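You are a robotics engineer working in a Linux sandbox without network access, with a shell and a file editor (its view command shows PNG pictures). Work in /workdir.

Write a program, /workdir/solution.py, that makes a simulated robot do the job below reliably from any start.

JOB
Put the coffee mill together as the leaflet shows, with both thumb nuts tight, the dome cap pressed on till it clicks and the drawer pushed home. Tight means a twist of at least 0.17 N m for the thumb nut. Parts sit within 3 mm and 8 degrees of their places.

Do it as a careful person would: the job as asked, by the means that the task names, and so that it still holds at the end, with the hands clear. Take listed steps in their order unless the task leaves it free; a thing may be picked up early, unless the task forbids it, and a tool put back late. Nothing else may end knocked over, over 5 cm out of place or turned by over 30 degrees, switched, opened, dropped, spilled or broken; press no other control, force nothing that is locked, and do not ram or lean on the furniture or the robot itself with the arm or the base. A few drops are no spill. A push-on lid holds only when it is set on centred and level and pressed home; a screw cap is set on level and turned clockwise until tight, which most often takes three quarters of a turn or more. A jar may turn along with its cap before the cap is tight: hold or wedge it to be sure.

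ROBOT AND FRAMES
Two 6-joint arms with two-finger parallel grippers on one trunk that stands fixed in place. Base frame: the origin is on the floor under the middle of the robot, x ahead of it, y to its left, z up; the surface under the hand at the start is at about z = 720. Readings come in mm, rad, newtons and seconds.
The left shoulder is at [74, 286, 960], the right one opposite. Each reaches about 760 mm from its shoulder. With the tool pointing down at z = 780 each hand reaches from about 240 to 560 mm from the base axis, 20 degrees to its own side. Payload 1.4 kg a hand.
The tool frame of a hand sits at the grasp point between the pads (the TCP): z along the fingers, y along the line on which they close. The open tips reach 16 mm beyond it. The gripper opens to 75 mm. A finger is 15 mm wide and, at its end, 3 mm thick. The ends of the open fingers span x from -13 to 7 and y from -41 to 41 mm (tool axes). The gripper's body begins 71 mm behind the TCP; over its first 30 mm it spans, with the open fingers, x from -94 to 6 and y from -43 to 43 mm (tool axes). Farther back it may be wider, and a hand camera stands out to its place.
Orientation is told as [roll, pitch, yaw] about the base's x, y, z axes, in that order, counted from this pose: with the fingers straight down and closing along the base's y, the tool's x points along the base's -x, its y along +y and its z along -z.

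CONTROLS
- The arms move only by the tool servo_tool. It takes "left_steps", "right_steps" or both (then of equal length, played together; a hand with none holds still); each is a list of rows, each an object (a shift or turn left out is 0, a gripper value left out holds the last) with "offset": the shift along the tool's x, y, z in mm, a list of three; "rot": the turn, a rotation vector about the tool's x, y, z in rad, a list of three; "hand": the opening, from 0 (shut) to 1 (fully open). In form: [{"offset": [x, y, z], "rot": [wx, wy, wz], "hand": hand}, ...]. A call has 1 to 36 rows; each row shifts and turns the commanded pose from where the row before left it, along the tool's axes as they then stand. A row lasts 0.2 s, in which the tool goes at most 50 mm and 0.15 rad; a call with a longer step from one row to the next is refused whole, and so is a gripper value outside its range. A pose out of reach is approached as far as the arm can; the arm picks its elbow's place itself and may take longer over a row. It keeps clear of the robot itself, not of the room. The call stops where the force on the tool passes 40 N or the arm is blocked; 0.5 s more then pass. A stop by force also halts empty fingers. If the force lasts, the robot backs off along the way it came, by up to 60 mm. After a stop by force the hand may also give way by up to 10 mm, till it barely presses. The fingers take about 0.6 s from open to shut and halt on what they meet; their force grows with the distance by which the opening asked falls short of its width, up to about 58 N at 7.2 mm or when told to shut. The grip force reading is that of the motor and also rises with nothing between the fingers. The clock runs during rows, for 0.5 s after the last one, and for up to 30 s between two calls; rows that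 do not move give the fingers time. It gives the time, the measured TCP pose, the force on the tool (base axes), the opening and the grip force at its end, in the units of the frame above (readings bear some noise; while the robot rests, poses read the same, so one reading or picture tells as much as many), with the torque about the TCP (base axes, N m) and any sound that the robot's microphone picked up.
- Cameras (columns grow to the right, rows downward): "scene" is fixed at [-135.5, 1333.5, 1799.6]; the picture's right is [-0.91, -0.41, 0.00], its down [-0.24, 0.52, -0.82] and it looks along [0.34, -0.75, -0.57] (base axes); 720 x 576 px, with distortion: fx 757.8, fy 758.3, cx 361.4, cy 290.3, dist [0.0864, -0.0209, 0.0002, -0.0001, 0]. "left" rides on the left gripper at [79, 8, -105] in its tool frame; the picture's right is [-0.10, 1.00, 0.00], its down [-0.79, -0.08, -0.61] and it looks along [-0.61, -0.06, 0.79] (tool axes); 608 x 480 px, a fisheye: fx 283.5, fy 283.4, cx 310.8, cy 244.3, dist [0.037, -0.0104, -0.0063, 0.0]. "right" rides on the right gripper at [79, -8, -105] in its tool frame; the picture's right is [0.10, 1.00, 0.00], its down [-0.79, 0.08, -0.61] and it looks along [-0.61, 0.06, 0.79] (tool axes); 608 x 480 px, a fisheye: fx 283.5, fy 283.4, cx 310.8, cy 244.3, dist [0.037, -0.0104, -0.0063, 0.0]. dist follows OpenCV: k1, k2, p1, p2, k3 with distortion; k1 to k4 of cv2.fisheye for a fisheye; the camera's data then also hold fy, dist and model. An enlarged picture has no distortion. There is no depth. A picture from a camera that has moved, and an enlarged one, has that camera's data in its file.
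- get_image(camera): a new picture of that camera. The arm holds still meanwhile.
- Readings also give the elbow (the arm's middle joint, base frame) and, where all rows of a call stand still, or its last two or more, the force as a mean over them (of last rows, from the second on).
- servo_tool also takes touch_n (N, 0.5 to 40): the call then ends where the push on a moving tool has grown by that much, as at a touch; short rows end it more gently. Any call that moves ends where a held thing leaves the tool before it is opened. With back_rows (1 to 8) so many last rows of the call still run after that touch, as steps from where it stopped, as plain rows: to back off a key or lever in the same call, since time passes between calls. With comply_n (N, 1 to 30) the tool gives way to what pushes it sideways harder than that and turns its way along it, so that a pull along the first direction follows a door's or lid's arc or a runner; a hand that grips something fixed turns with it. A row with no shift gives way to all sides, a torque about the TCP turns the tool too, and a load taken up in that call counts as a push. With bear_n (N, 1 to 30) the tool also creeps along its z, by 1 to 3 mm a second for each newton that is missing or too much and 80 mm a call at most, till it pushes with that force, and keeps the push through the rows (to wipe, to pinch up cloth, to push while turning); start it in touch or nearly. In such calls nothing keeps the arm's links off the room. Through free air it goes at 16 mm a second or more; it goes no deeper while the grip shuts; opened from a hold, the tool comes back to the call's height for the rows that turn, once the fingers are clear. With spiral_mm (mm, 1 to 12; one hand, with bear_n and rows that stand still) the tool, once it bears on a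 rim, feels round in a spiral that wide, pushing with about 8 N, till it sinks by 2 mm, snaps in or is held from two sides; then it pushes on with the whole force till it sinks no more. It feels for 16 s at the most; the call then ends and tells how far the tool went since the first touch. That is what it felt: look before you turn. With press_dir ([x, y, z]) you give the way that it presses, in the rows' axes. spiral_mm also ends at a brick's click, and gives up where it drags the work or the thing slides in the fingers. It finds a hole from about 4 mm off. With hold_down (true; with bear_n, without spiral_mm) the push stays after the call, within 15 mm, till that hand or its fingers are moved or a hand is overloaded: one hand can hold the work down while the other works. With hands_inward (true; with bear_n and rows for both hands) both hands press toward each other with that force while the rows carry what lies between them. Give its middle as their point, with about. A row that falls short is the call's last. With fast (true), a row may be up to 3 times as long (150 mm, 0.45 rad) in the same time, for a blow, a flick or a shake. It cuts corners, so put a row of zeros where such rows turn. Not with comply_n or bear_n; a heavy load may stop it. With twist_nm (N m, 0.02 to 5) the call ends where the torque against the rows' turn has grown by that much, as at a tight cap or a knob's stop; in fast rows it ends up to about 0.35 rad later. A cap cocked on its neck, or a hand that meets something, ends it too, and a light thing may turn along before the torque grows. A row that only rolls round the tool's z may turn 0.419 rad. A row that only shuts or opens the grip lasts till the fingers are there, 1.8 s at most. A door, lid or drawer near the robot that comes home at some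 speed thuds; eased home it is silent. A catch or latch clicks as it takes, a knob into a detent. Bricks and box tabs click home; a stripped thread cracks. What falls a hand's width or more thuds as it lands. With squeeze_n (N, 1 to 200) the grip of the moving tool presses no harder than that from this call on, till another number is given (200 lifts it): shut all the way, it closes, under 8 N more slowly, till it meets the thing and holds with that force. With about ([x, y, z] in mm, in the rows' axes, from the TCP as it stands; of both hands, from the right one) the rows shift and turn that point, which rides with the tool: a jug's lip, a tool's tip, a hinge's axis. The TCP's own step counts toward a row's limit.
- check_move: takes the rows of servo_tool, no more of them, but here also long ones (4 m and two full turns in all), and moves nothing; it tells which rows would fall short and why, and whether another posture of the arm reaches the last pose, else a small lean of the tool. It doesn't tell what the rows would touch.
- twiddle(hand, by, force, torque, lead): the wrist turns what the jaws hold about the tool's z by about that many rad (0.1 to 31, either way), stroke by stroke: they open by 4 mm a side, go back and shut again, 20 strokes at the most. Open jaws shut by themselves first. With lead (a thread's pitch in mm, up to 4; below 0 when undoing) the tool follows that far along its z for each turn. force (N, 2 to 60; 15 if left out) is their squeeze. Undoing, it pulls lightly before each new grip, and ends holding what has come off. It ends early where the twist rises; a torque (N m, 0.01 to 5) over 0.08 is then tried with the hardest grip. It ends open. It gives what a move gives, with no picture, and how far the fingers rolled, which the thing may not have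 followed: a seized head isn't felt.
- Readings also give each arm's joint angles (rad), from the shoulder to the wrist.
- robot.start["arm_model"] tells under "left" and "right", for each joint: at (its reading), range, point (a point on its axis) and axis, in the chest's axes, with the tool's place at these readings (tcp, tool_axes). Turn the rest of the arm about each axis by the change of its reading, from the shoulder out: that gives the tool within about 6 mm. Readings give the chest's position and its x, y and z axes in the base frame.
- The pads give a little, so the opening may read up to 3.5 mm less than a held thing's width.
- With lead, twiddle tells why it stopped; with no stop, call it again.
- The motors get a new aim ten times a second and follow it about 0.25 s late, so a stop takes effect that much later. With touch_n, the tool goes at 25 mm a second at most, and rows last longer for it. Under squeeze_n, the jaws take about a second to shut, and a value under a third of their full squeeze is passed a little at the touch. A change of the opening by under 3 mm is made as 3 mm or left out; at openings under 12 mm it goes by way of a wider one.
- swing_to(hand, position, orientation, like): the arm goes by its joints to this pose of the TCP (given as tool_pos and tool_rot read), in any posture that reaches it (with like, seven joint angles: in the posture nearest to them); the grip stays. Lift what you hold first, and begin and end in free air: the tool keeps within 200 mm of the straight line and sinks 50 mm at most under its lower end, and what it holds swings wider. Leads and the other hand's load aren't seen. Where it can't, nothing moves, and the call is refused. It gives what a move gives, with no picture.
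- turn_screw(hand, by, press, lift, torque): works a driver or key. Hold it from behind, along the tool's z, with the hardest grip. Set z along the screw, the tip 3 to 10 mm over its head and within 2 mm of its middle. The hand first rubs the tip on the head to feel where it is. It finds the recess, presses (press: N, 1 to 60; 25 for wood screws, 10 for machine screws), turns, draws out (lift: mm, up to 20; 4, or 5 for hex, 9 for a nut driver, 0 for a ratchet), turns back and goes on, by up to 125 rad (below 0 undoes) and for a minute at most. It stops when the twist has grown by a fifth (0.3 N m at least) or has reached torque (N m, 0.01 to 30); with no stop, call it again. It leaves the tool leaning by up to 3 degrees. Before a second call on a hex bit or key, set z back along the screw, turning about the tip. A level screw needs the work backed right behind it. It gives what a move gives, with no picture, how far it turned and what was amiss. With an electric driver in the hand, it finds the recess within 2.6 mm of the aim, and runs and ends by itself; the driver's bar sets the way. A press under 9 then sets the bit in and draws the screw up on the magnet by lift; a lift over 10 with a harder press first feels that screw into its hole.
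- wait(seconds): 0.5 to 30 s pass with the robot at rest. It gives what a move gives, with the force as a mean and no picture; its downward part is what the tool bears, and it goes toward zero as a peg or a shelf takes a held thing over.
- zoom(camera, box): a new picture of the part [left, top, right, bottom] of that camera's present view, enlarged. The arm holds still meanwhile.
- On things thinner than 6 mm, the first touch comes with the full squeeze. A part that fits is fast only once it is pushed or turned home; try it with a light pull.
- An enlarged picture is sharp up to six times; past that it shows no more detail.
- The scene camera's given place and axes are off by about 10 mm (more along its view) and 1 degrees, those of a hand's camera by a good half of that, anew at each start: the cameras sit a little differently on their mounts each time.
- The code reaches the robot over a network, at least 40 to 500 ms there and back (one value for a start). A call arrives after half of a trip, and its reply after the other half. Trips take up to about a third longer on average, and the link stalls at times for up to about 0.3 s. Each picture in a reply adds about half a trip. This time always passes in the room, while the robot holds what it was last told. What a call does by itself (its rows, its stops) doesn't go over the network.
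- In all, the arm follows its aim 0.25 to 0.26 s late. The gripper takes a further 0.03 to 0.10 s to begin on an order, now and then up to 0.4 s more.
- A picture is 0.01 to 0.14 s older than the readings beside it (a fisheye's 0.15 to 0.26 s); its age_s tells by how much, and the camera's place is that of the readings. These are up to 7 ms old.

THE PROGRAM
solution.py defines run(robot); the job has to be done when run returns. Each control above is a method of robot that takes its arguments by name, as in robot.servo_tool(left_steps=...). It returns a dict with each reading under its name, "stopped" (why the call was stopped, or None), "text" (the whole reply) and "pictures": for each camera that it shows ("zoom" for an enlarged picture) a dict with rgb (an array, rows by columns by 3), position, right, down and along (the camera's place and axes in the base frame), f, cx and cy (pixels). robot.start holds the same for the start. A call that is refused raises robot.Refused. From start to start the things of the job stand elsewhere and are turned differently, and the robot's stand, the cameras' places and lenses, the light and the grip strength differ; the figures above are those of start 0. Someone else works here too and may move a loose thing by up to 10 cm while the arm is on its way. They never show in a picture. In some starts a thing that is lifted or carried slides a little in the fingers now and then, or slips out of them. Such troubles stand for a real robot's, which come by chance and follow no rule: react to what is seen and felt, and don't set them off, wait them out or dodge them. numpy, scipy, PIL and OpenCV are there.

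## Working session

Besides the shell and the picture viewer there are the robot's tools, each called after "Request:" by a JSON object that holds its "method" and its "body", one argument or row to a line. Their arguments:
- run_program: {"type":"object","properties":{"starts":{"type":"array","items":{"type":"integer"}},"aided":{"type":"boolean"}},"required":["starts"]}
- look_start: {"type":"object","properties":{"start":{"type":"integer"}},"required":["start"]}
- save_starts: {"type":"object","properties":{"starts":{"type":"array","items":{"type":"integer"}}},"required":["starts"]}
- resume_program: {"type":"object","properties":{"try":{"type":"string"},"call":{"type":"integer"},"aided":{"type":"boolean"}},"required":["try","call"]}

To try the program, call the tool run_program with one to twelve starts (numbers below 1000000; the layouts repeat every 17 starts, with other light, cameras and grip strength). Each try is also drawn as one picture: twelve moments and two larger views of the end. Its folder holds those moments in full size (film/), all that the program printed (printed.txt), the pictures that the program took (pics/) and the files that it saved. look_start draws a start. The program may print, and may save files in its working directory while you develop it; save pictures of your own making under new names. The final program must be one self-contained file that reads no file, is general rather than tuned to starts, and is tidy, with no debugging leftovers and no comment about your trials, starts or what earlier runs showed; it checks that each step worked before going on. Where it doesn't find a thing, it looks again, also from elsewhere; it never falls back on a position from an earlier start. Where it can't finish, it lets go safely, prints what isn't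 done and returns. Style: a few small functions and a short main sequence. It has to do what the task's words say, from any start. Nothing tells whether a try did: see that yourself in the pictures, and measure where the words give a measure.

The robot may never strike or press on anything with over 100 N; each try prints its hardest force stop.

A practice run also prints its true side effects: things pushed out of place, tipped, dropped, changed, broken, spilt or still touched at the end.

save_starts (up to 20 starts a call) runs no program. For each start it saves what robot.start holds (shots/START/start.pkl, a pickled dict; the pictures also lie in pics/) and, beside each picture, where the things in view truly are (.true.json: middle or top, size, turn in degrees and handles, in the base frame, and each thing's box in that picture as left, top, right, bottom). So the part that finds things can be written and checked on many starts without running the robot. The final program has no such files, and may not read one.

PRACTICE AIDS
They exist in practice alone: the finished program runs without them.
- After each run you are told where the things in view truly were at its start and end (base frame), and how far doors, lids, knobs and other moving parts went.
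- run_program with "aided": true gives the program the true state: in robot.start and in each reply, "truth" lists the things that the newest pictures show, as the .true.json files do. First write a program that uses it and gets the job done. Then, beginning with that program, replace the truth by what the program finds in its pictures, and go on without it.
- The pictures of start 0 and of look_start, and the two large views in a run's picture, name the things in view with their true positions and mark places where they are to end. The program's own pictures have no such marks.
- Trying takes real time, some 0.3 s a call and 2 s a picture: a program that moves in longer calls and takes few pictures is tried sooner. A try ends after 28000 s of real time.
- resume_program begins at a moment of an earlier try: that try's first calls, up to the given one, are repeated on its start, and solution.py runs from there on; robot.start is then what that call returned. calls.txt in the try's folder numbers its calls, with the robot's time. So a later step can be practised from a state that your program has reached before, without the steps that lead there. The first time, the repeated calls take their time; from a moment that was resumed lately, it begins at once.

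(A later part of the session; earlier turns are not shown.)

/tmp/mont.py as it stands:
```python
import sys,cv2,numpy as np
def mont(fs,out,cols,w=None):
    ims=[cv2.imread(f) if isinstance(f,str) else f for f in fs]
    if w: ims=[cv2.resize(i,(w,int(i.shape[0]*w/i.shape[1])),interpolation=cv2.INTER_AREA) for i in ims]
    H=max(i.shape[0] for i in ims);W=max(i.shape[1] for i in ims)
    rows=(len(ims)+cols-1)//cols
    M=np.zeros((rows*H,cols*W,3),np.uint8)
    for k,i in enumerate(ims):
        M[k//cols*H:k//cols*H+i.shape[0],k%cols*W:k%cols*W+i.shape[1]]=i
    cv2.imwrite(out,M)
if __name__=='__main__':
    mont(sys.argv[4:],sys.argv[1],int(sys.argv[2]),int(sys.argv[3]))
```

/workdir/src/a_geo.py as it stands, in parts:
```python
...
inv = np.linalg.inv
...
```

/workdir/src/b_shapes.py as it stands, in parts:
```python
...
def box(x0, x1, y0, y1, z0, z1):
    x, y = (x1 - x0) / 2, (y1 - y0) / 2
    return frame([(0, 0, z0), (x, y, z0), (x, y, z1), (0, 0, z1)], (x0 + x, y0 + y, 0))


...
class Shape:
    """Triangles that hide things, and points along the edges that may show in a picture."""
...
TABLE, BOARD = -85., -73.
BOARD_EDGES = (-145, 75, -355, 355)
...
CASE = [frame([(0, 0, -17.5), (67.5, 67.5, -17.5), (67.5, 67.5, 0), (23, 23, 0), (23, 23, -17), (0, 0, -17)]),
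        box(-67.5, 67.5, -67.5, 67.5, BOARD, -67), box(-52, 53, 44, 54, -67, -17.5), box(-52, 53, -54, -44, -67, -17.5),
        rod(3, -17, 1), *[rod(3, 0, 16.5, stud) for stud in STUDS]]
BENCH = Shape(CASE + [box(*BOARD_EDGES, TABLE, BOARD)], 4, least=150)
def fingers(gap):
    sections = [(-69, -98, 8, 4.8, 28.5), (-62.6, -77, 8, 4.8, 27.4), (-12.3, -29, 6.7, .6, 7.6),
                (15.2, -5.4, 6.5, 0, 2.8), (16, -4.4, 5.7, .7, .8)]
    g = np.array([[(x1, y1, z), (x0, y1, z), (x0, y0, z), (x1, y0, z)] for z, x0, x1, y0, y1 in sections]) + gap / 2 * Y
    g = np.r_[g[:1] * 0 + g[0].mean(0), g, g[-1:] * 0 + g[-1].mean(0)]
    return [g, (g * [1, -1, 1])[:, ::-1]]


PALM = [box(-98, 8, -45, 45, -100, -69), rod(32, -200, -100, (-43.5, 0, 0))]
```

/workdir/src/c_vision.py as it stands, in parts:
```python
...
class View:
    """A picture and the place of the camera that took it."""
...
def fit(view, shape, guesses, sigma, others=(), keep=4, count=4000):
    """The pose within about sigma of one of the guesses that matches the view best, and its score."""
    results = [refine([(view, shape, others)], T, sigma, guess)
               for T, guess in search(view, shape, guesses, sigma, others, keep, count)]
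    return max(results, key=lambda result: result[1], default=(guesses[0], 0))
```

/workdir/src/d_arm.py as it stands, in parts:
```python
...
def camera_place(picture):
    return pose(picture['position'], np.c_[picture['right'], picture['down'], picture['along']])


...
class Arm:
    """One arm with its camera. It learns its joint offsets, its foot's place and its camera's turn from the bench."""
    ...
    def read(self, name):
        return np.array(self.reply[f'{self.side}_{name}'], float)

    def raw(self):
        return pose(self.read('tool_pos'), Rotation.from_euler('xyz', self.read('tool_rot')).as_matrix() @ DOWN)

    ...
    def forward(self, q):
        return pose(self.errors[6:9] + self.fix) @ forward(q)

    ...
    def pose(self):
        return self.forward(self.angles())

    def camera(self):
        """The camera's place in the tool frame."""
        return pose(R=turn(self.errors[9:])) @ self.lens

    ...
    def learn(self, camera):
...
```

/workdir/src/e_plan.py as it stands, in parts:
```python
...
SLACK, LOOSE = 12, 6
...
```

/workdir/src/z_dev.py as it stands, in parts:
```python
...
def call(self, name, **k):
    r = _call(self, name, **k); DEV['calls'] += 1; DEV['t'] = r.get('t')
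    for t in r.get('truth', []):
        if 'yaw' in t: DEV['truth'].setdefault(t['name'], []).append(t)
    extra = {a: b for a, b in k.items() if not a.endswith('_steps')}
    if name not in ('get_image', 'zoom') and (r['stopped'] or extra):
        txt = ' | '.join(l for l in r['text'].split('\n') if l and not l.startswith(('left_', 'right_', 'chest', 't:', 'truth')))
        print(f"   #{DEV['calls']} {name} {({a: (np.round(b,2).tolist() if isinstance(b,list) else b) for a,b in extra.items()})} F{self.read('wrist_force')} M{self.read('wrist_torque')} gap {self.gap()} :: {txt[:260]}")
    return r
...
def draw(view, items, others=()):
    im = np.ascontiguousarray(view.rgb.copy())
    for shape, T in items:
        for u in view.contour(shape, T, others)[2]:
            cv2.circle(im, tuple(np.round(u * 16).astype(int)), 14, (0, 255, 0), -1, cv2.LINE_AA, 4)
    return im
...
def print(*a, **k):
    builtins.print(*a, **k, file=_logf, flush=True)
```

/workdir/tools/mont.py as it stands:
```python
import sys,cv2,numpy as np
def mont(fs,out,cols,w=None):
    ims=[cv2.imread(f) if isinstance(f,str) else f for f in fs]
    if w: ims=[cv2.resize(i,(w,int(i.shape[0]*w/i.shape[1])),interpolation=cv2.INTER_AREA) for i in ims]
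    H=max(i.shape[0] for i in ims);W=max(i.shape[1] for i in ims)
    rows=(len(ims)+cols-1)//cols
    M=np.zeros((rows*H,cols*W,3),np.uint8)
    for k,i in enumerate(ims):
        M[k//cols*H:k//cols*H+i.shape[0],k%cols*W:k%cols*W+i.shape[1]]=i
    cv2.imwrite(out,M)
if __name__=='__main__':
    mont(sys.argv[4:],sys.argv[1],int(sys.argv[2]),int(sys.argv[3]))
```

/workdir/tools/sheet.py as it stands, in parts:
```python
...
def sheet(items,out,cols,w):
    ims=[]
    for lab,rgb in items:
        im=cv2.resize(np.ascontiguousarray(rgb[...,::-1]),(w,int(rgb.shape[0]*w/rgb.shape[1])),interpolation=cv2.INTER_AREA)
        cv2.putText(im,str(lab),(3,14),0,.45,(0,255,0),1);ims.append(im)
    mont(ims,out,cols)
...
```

View /workdir/runs/009_start7/film.png

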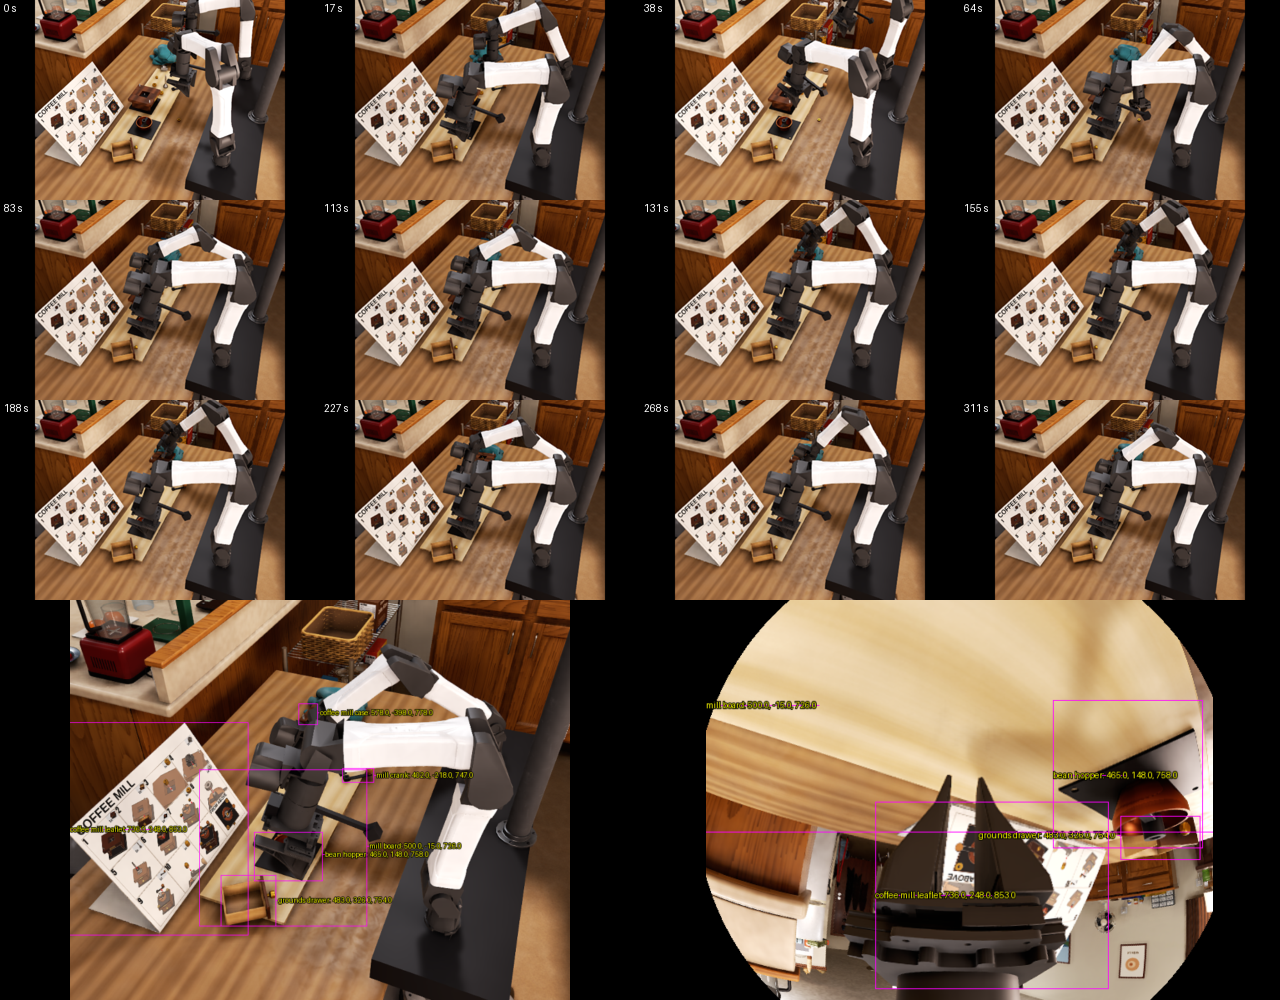

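```bash
cd /workdir
sed -i "s/if l and not l.startswith(('left_', 'right_', 'chest', 't:', 'truth')))/if l and not l.startswith(('left_', 'right_', 'chest', 't:', 'truth', 'stops so')) and 'joints allow' not in l)/" src/z_dev.py; sed -e 's/right joints allow[^|]*//' runs/009_start5/log.txt | cut -c1-230 | sed -n '6,50p'; python3 tools/mont.py v/a.png 6 300 runs/009_start5/d0{01,03,04,05,06,07,08,09,10,11,12,13,14,15,16,17,18,19}*
```

```text
plan bush 460 cost 2.2294141091610173 2.0485948998256474 3.8102333184963872 G [-1.24  4.63 18.61] tilt 30.0 w 16 yaw 9.0 15.0 t 0.2
 d1 bush hover score 0.92 [-197.43  -27.97  -85.25] lean 0.4 moved [-1.43  1.03 -0.25  0.22 -0.38 -1.33]
 d2 bush at score 0.92 [-198.56  -29.47  -84.64] lean 0.3 moved [-1.14 -1.49  0.61  0.01  0.22  0.14]
   off [ 0.92  1.08 -1.03 -0.05 -0.19  0.02]
 d3 bush at score 0.92 [-198.45  -29.82  -84.45] lean 0.2 moved [ 0.12 -0.35  0.19 -0.02  0.05  0.02]
   off [-0.16 -0.03 -0.94  0.46  0.08  0.  ]
   gap 14.4 50.5
 d4 held bush lifted score 0.97 moved [-1.44  0.25  0.9  -0.34 -0.48  0.19] world [-199.14  -31.55  -55.59] 0.5
 d5 held bush above score 0.95 moved [ 0.21 -0.04 -0.37  0.03 -0.29  0.07] world [-0.62  1.42  6.49] 0.1
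   align [-0.62  1.42 -0.01  0.04 -0.12 -0.01] fix [-0.47  1.05 -0.97]
   align [-0.29  0.39 -0.18  0.09 -0.07  0.04] fix [-0.42  0.96 -0.8 ]
CHECKPOINT bush 54
   z 21 [-1.26  0.8  20.86 -0.16  0.39 -0.02] [-8.3 -4.3 -0.1]
   z 18 [ 0.36  0.12 19.59 -0.04  0.01 -0.02] [1.  0.3 2.4]
   z 15 [ 0.36  0.02 19.19 -0.04  0.01 -0.02] [1.9 1.  3.6]
   #58 servo_tool {'press_dir': [0.49, -0.0, 0.87], 'bear_n': 8, 'spiral_mm': 4} F[1.4 0.3 0.8] M[-0.02  0.02  0.03] gap 14.4 :: | the right tool went since the first touch: [-1.5, -0.4, -18.6] | stopped in row 3 (right hand): it 
   at [-1.58 -0.11  0.95  0.36  0.59  0.69]
 d6 held bush in score 0.96 moved [-0.52  0.    0.07  0.18 -1.31 -0.06] world [ -1.11   0.02 -16.36] 0.9
 d7 bush released score 0.84 [ -1.01  -0.29 -16.54] lean 0.8 moved [ 0.1  -0.31 -0.18 -0.27 -0.02 -0.59]
plan burr 223 cost 0.8537854389299374 0.5512912963506916 1.0346096841274315 G [-1.24  4.63 33.11] tilt 30.0 w 42 yaw -25.0 15.0 t 0.1
 d8 burr hover score 0.90 [  61.54 -228.9   -76.3 ] lean 0.7 moved [ 0.54 -2.9  -3.25 -0.63 -0.21  0.29]
 d9 burr at score 0.90 [  59.9  -225.78  -76.05] lean 0.5 moved [-1.64  3.12  0.25  0.11  0.24  0.37]
   off [ 1.67 -1.9  -0.04  0.06 -0.29 -0.41]
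 d10 burr at score 0.89 [  60.72 -225.95  -74.69] lean 0.6 moved [ 0.83 -0.17  1.37 -0.02 -0.29  0.01]
   off [ 0.24  0.77  1.33  0.04 -0.12  0.16]
 d11 burr at score 0.89 [  60.81 -227.7   -75.05] lean 0.6 moved [ 0.09 -1.75 -0.36  0.    0.1  -0.12]
   off [ 0.69  0.9   1.38  0.04 -0.22  0.17]
   gap 40.1 51.1
 d12 held burr lifted score 0.88 moved [-1.31  0.24  0.52 -0.23 -0.25  0.22] world [  53.71 -228.09  -58.1 ] 1.5
 d13 held burr above score 0.88 moved [-0.06 -0.04  0.03  0.05 -0.04  0.04] world [2.62 2.04 8.46] 0.3
   align [ 2.62  2.04 -0.04  0.33 -0.07  0.  ] fix [ 1.91  2.32 -1.01]
   align [-0.11 -0.2   0.28  0.01  0.05  0.15] fix [ 1.62  1.79 -1.14]
CHECKPOINT burr 103
   z 23 [ 1.38  0.7  26.21  0.18 -0.5   0.09] [ 8.3  4.  -2.5]
   z 20 [ 1.37  0.4  24.61  0.18 -0.5   0.09] [ 4.8  2.4 -0.4]
   z 17 [ 1.13 -0.22 21.3   0.16 -0.44 -0.08] [ 6.6  4.2 -1. ]
   z 14 [-0.42  0.27 12.84 -0.12  0.14 -0.03] [ 0.   0.8 -0.9]
   #108 servo_tool {'press_dir': [0.5, -0.0, 0.87], 'bear_n': 8, 'spiral_mm': 4} F[-1.5  0.1  9.4] M[-0.21  0.12 -0.13] gap 40.1 :: | the right tool went since the first touch: [0.3, 0.7, -1.1]
   at [ 3.19  1.26 -2.82  1.77 -3.61  0.29]
 d14 held burr in score 0.86 moved [ 1.53 -0.17 -1.85  0.24  3.81 -0.55] world [  1.02   0.47 -19.63] 0.3
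 d15 burr released score 0.87 [  1.55   1.04 -17.74] lean 0.4 moved [ 0.53  0.57  1.89  0.01 -0.22 -1.22]
plan spindle 600 cost 0.18081920933537088 0.0 0.38908317435772166 G [-4.15 -2.4  51.11] tilt 30.0 w 9.6 yaw -54.0 30.0 t 0.1
 d16 spindle hover score 0.22 [ -12.52 -135.34  -68.37] lean 1.4 moved [-2.52  4.66  4.63 -0.16  1.38 -0.18]
 d17 spindle at score 0.23 [ -11.74 -137.64  -66.01] lean 3.0 moved [ 0.78 -2.3   2.36 -0.54  1.54 -0.37]
   off [-0.75  1.29  3.3   0.01 -2.2   0.48]
```

View /workdir/v/a.png

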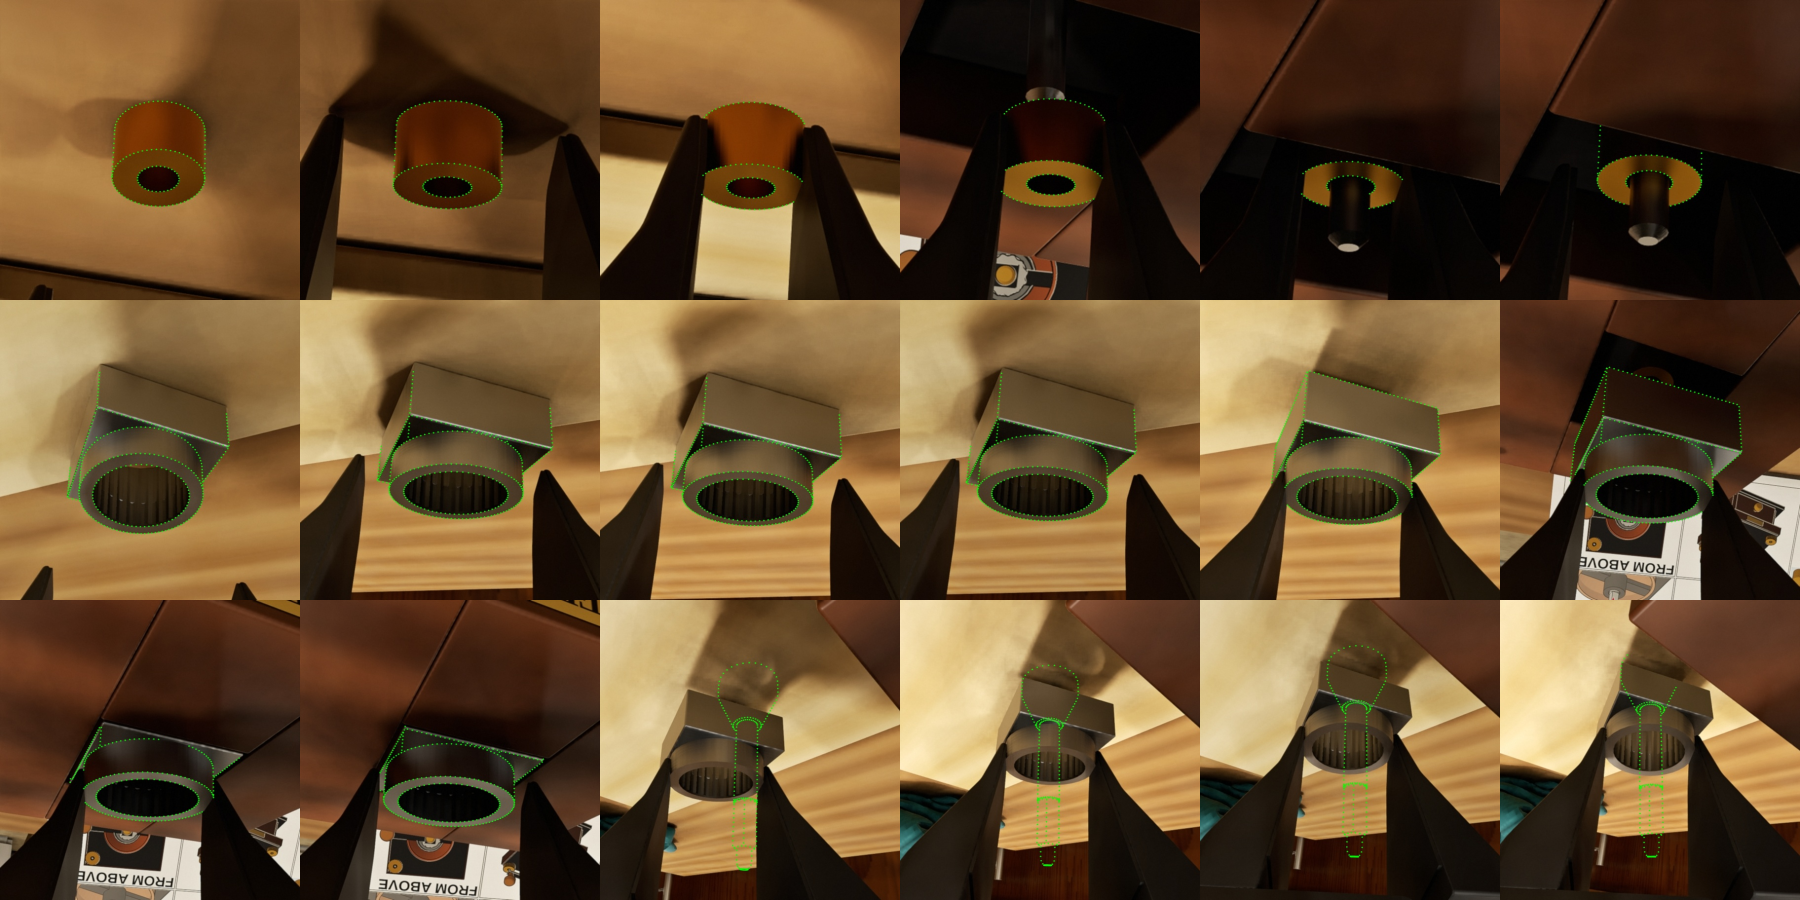

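```bash
cd /workdir
cat > /tmp/a.py <<'E'
import os;os.chdir('/tmp')
src=''.join(open(f'/workdir/src/{f}.py').read() for f in('a_geo','b_shapes','c_vision','d_arm','z_dev'));exec(src);print=builtins.print
import glob,sys
sys.path.insert(0,'/workdir/tools');from sheet import sheet
XM=pickle.load(open('/tmp/mount.pkl','rb'))
board=Shape([box(*BOARD_EDGES,TABLE,BOARD)],4,least=250);case=Shape(CASE,3,least=150)
class Fake: start=pickle.load(open('/workdir/shots/5/start.pkl','rb'))
ims=[]
for d in sorted(glob.glob('/workdir/runs/006_*')):
    L=pickle.load(open(d+'/log.pkl','rb'))
    for h in('right','left'):
        res={}
        for name,shape,oth in(('board',board,[(case,np.eye(4))]),('case',case,[]),('both',BENCH,[])):
            a=Arm(Fake,h);sc=[];S=[]
            for p in L:
                if p['tag']=='cal' and p['cam']==h:
                    a.reply=p['read'];a.lens=inv(XM[d[-1],h,-1])@inv(a.raw())@camera_place(p)
                    a.errors[6:9]=a.expected[6:9]=a.foot-[*p['case'][:2],805] if not a.sightings else a.errors[6:9]
                    v=View(p,a.pose()@a.camera());body=[(Shape(fingers(75)+PALM,50),a.pose())]
                    T,s=fit(v,shape,[np.eye(4)],(14,14,10,.04,.04,.04) if len(S)<3 else (4,4,4,.015,.015,.015),body+oth,6,10000);sc.append(s)
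                    if s>.5: a.learn(inv(T)@v.place);S.append(a.fix.copy());a.fix*=0
                    if name=='board' and len(sc) in(1,) : ims.append((round(s,2),draw(v,[(shape,T)],body+oth)))
            q,c=map(np.array,zip(*a.sightings));D=a.forward(q+a.errors[:6])@a.camera()@inv(c)
            r=np.c_[D[:,:3,3],Rotation.from_matrix(D[:,:3,:3]).as_rotvec()*57]
            print(d[-1],h,name,len(S),'score',np.percentile(sc,[10,50]),'mad',1.5*np.median(np.abs(r),0),a.errors[:6]*57,a.errors[6:9],a.errors[9:]*57)
sheet(ims,'/workdir/v/a.png',3,608)
E
OMP_NUM_THREADS=1 python3 /tmp/a.py
```

```text
2 right board 22 score [0.68 0.77] mad [0.98 4.36 2.37 0.25 0.74 0.14] [-0.35  0.5  -0.87  0.8  -0.03  1.92] [-474.91 -335.02  158.26] [-0.11 -0.19 -0.82]
2 right case 22 score [0.81 0.83] mad [1.11 1.51 1.68 0.17 0.21 0.15] [-0.35  0.64 -0.98  0.32 -0.12  2.36] [-479.34 -335.71  155.84] [-0.22 -0.09 -0.4 ]
2 right both 22 score [0.74 0.81] mad [1.1  2.68 1.64 0.43 0.24 0.16] [-0.22 -0.26 -0.89  0.98 -0.16  1.89] [-476.32 -334.84  149.79] [-0.06 -0.29 -0.79]
2 left board 21 score [0.68 0.77] mad [1.24 2.41 2.01 0.5  0.58 0.12] [ 0.19  0.01 -0.1  -0.21  1.04  1.88] [-476.88  259.92  159.76] [-0.09 -0.17 -0.4 ]
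2 left case 22 score [0.78 0.83] mad [1.42 1.02 1.29 0.3  0.27 0.24] [-0.16  1.09 -0.47 -1.17  0.85  2.24] [-483.13  268.43  164.04] [-0.42 -0.15 -0.23]
2 left both 22 score [0.74 0.78] mad [1.56 1.2  0.66 0.1  0.14 0.12] [-0.25 -0.46 -0.98  0.44  0.92  2.56] [-478.91  266.49  148.95] [-0.33 -0.32  0.  ]
5 right board 22 score [0.74 0.85] mad [1.78 2.72 2.01 0.2  0.56 0.17] [-1.18  0.74  0.12  0.24  2.48 -2.01] [-523.55 -233.17  164.58] [-0.32 -0.   -0.21]
5 right case 22 score [0.79 0.82] mad [1.3  0.83 1.93 0.24 0.21 0.2 ] [-0.84  0.43  0.13 -0.11  2.54 -2.84] [-526.48 -240.71  159.56] [-0.26  0.02 -0.87]
5 right both 22 score [0.77 0.81] mad [1.21 1.41 1.2  0.43 0.2  0.18] [-0.84 -0.39 -0.45  1.15  2.56 -2.86] [-522.91 -238.83  150.34] [-0.19 -0.13 -0.84]
5 left board 21 score [0.74 0.87] mad [1.45 1.72 2.21 0.28 0.79 0.21] [-0.36  0.01 -1.    0.33  1.33  1.72] [-527.2   364.45  154.66] [-0.4   0.07 -0.52]
5 left case 21 score [0.74 0.83] mad [1.05 0.97 1.28 0.31 0.22 0.21] [-0.42  0.51 -0.74 -0.9   1.52  1.58] [-533.7   368.17  157.55] [-0.38  0.25 -0.68]
5 left both 22 score [0.77 0.82] mad [1.55 2.06 1.37 0.43 0.27 0.17] [-0.5  -0.18 -1.39  0.29  1.5   1.83] [-529.65  367.11  147.56] [-0.33  0.08 -0.42]
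9 right board 22 score [0.67 0.79] mad [1.59 3.07 2.74 0.31 1.22 0.12] [-0.47  1.15  0.56 -0.43  0.44  0.14] [-471.55 -283.01  170.43] [-0.27 -0.05 -1.52]
9 right case 22 score [0.79 0.84] mad [1.18 0.88 1.   0.17 0.14 0.15] [-0.19  0.34  0.15  0.06  0.41  0.76] [-474.08 -286.58  159.06] [-0.18 -0.18 -0.77]
9 right both 22 score [0.76 0.81] mad [1.05 1.05 0.72 0.26 0.17 0.15] [-0.14 -0.29  0.1   0.54  0.27  0.63] [-472.85 -285.53  154.01] [-0.17 -0.37 -0.87]
9 left board 22 score [0.66 0.77] mad [6.3  5.86 9.76 1.2  4.61 0.52] [ 3.95 11.9  -7.    0.8  -6.23 -2.14] [-485.89  308.43  229.73] [ 0.55  0.41 -0.01]
9 left case 21 score [0.71 0.82] mad [2.06 1.44 1.31 0.24 0.34 0.23] [ 1.33  1.47 -0.32  0.2  -4.56  0.2 ] [-476.17  323.55  165.6 ] [-0.12 -0.06  0.02]
9 left both 22 score [0.69 0.77] mad [1.23 1.36 1.34 0.21 0.26 0.16] [ 1.31  0.09 -0.59  1.45 -4.53  0.07] [-471.96  321.34  152.68] [-0.01 -0.16 -0.06]
```

```bash
cd /workdir; ls; wc -l src/*.py old/x5.py
```

```text
old
pics
runs
shots
solution.py
src
start0
tools
v
  110 src/a_geo.py
   94 src/b_shapes.py
   55 src/base.py
  151 src/c_vision.py
  146 src/d_arm.py
  120 src/e_plan.py
   80 src/f_parts.py
   36 src/g_work.py
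  140 src/v0.py
   34 src/z_dev.py
   84 old/x5.py
 1050 total
```

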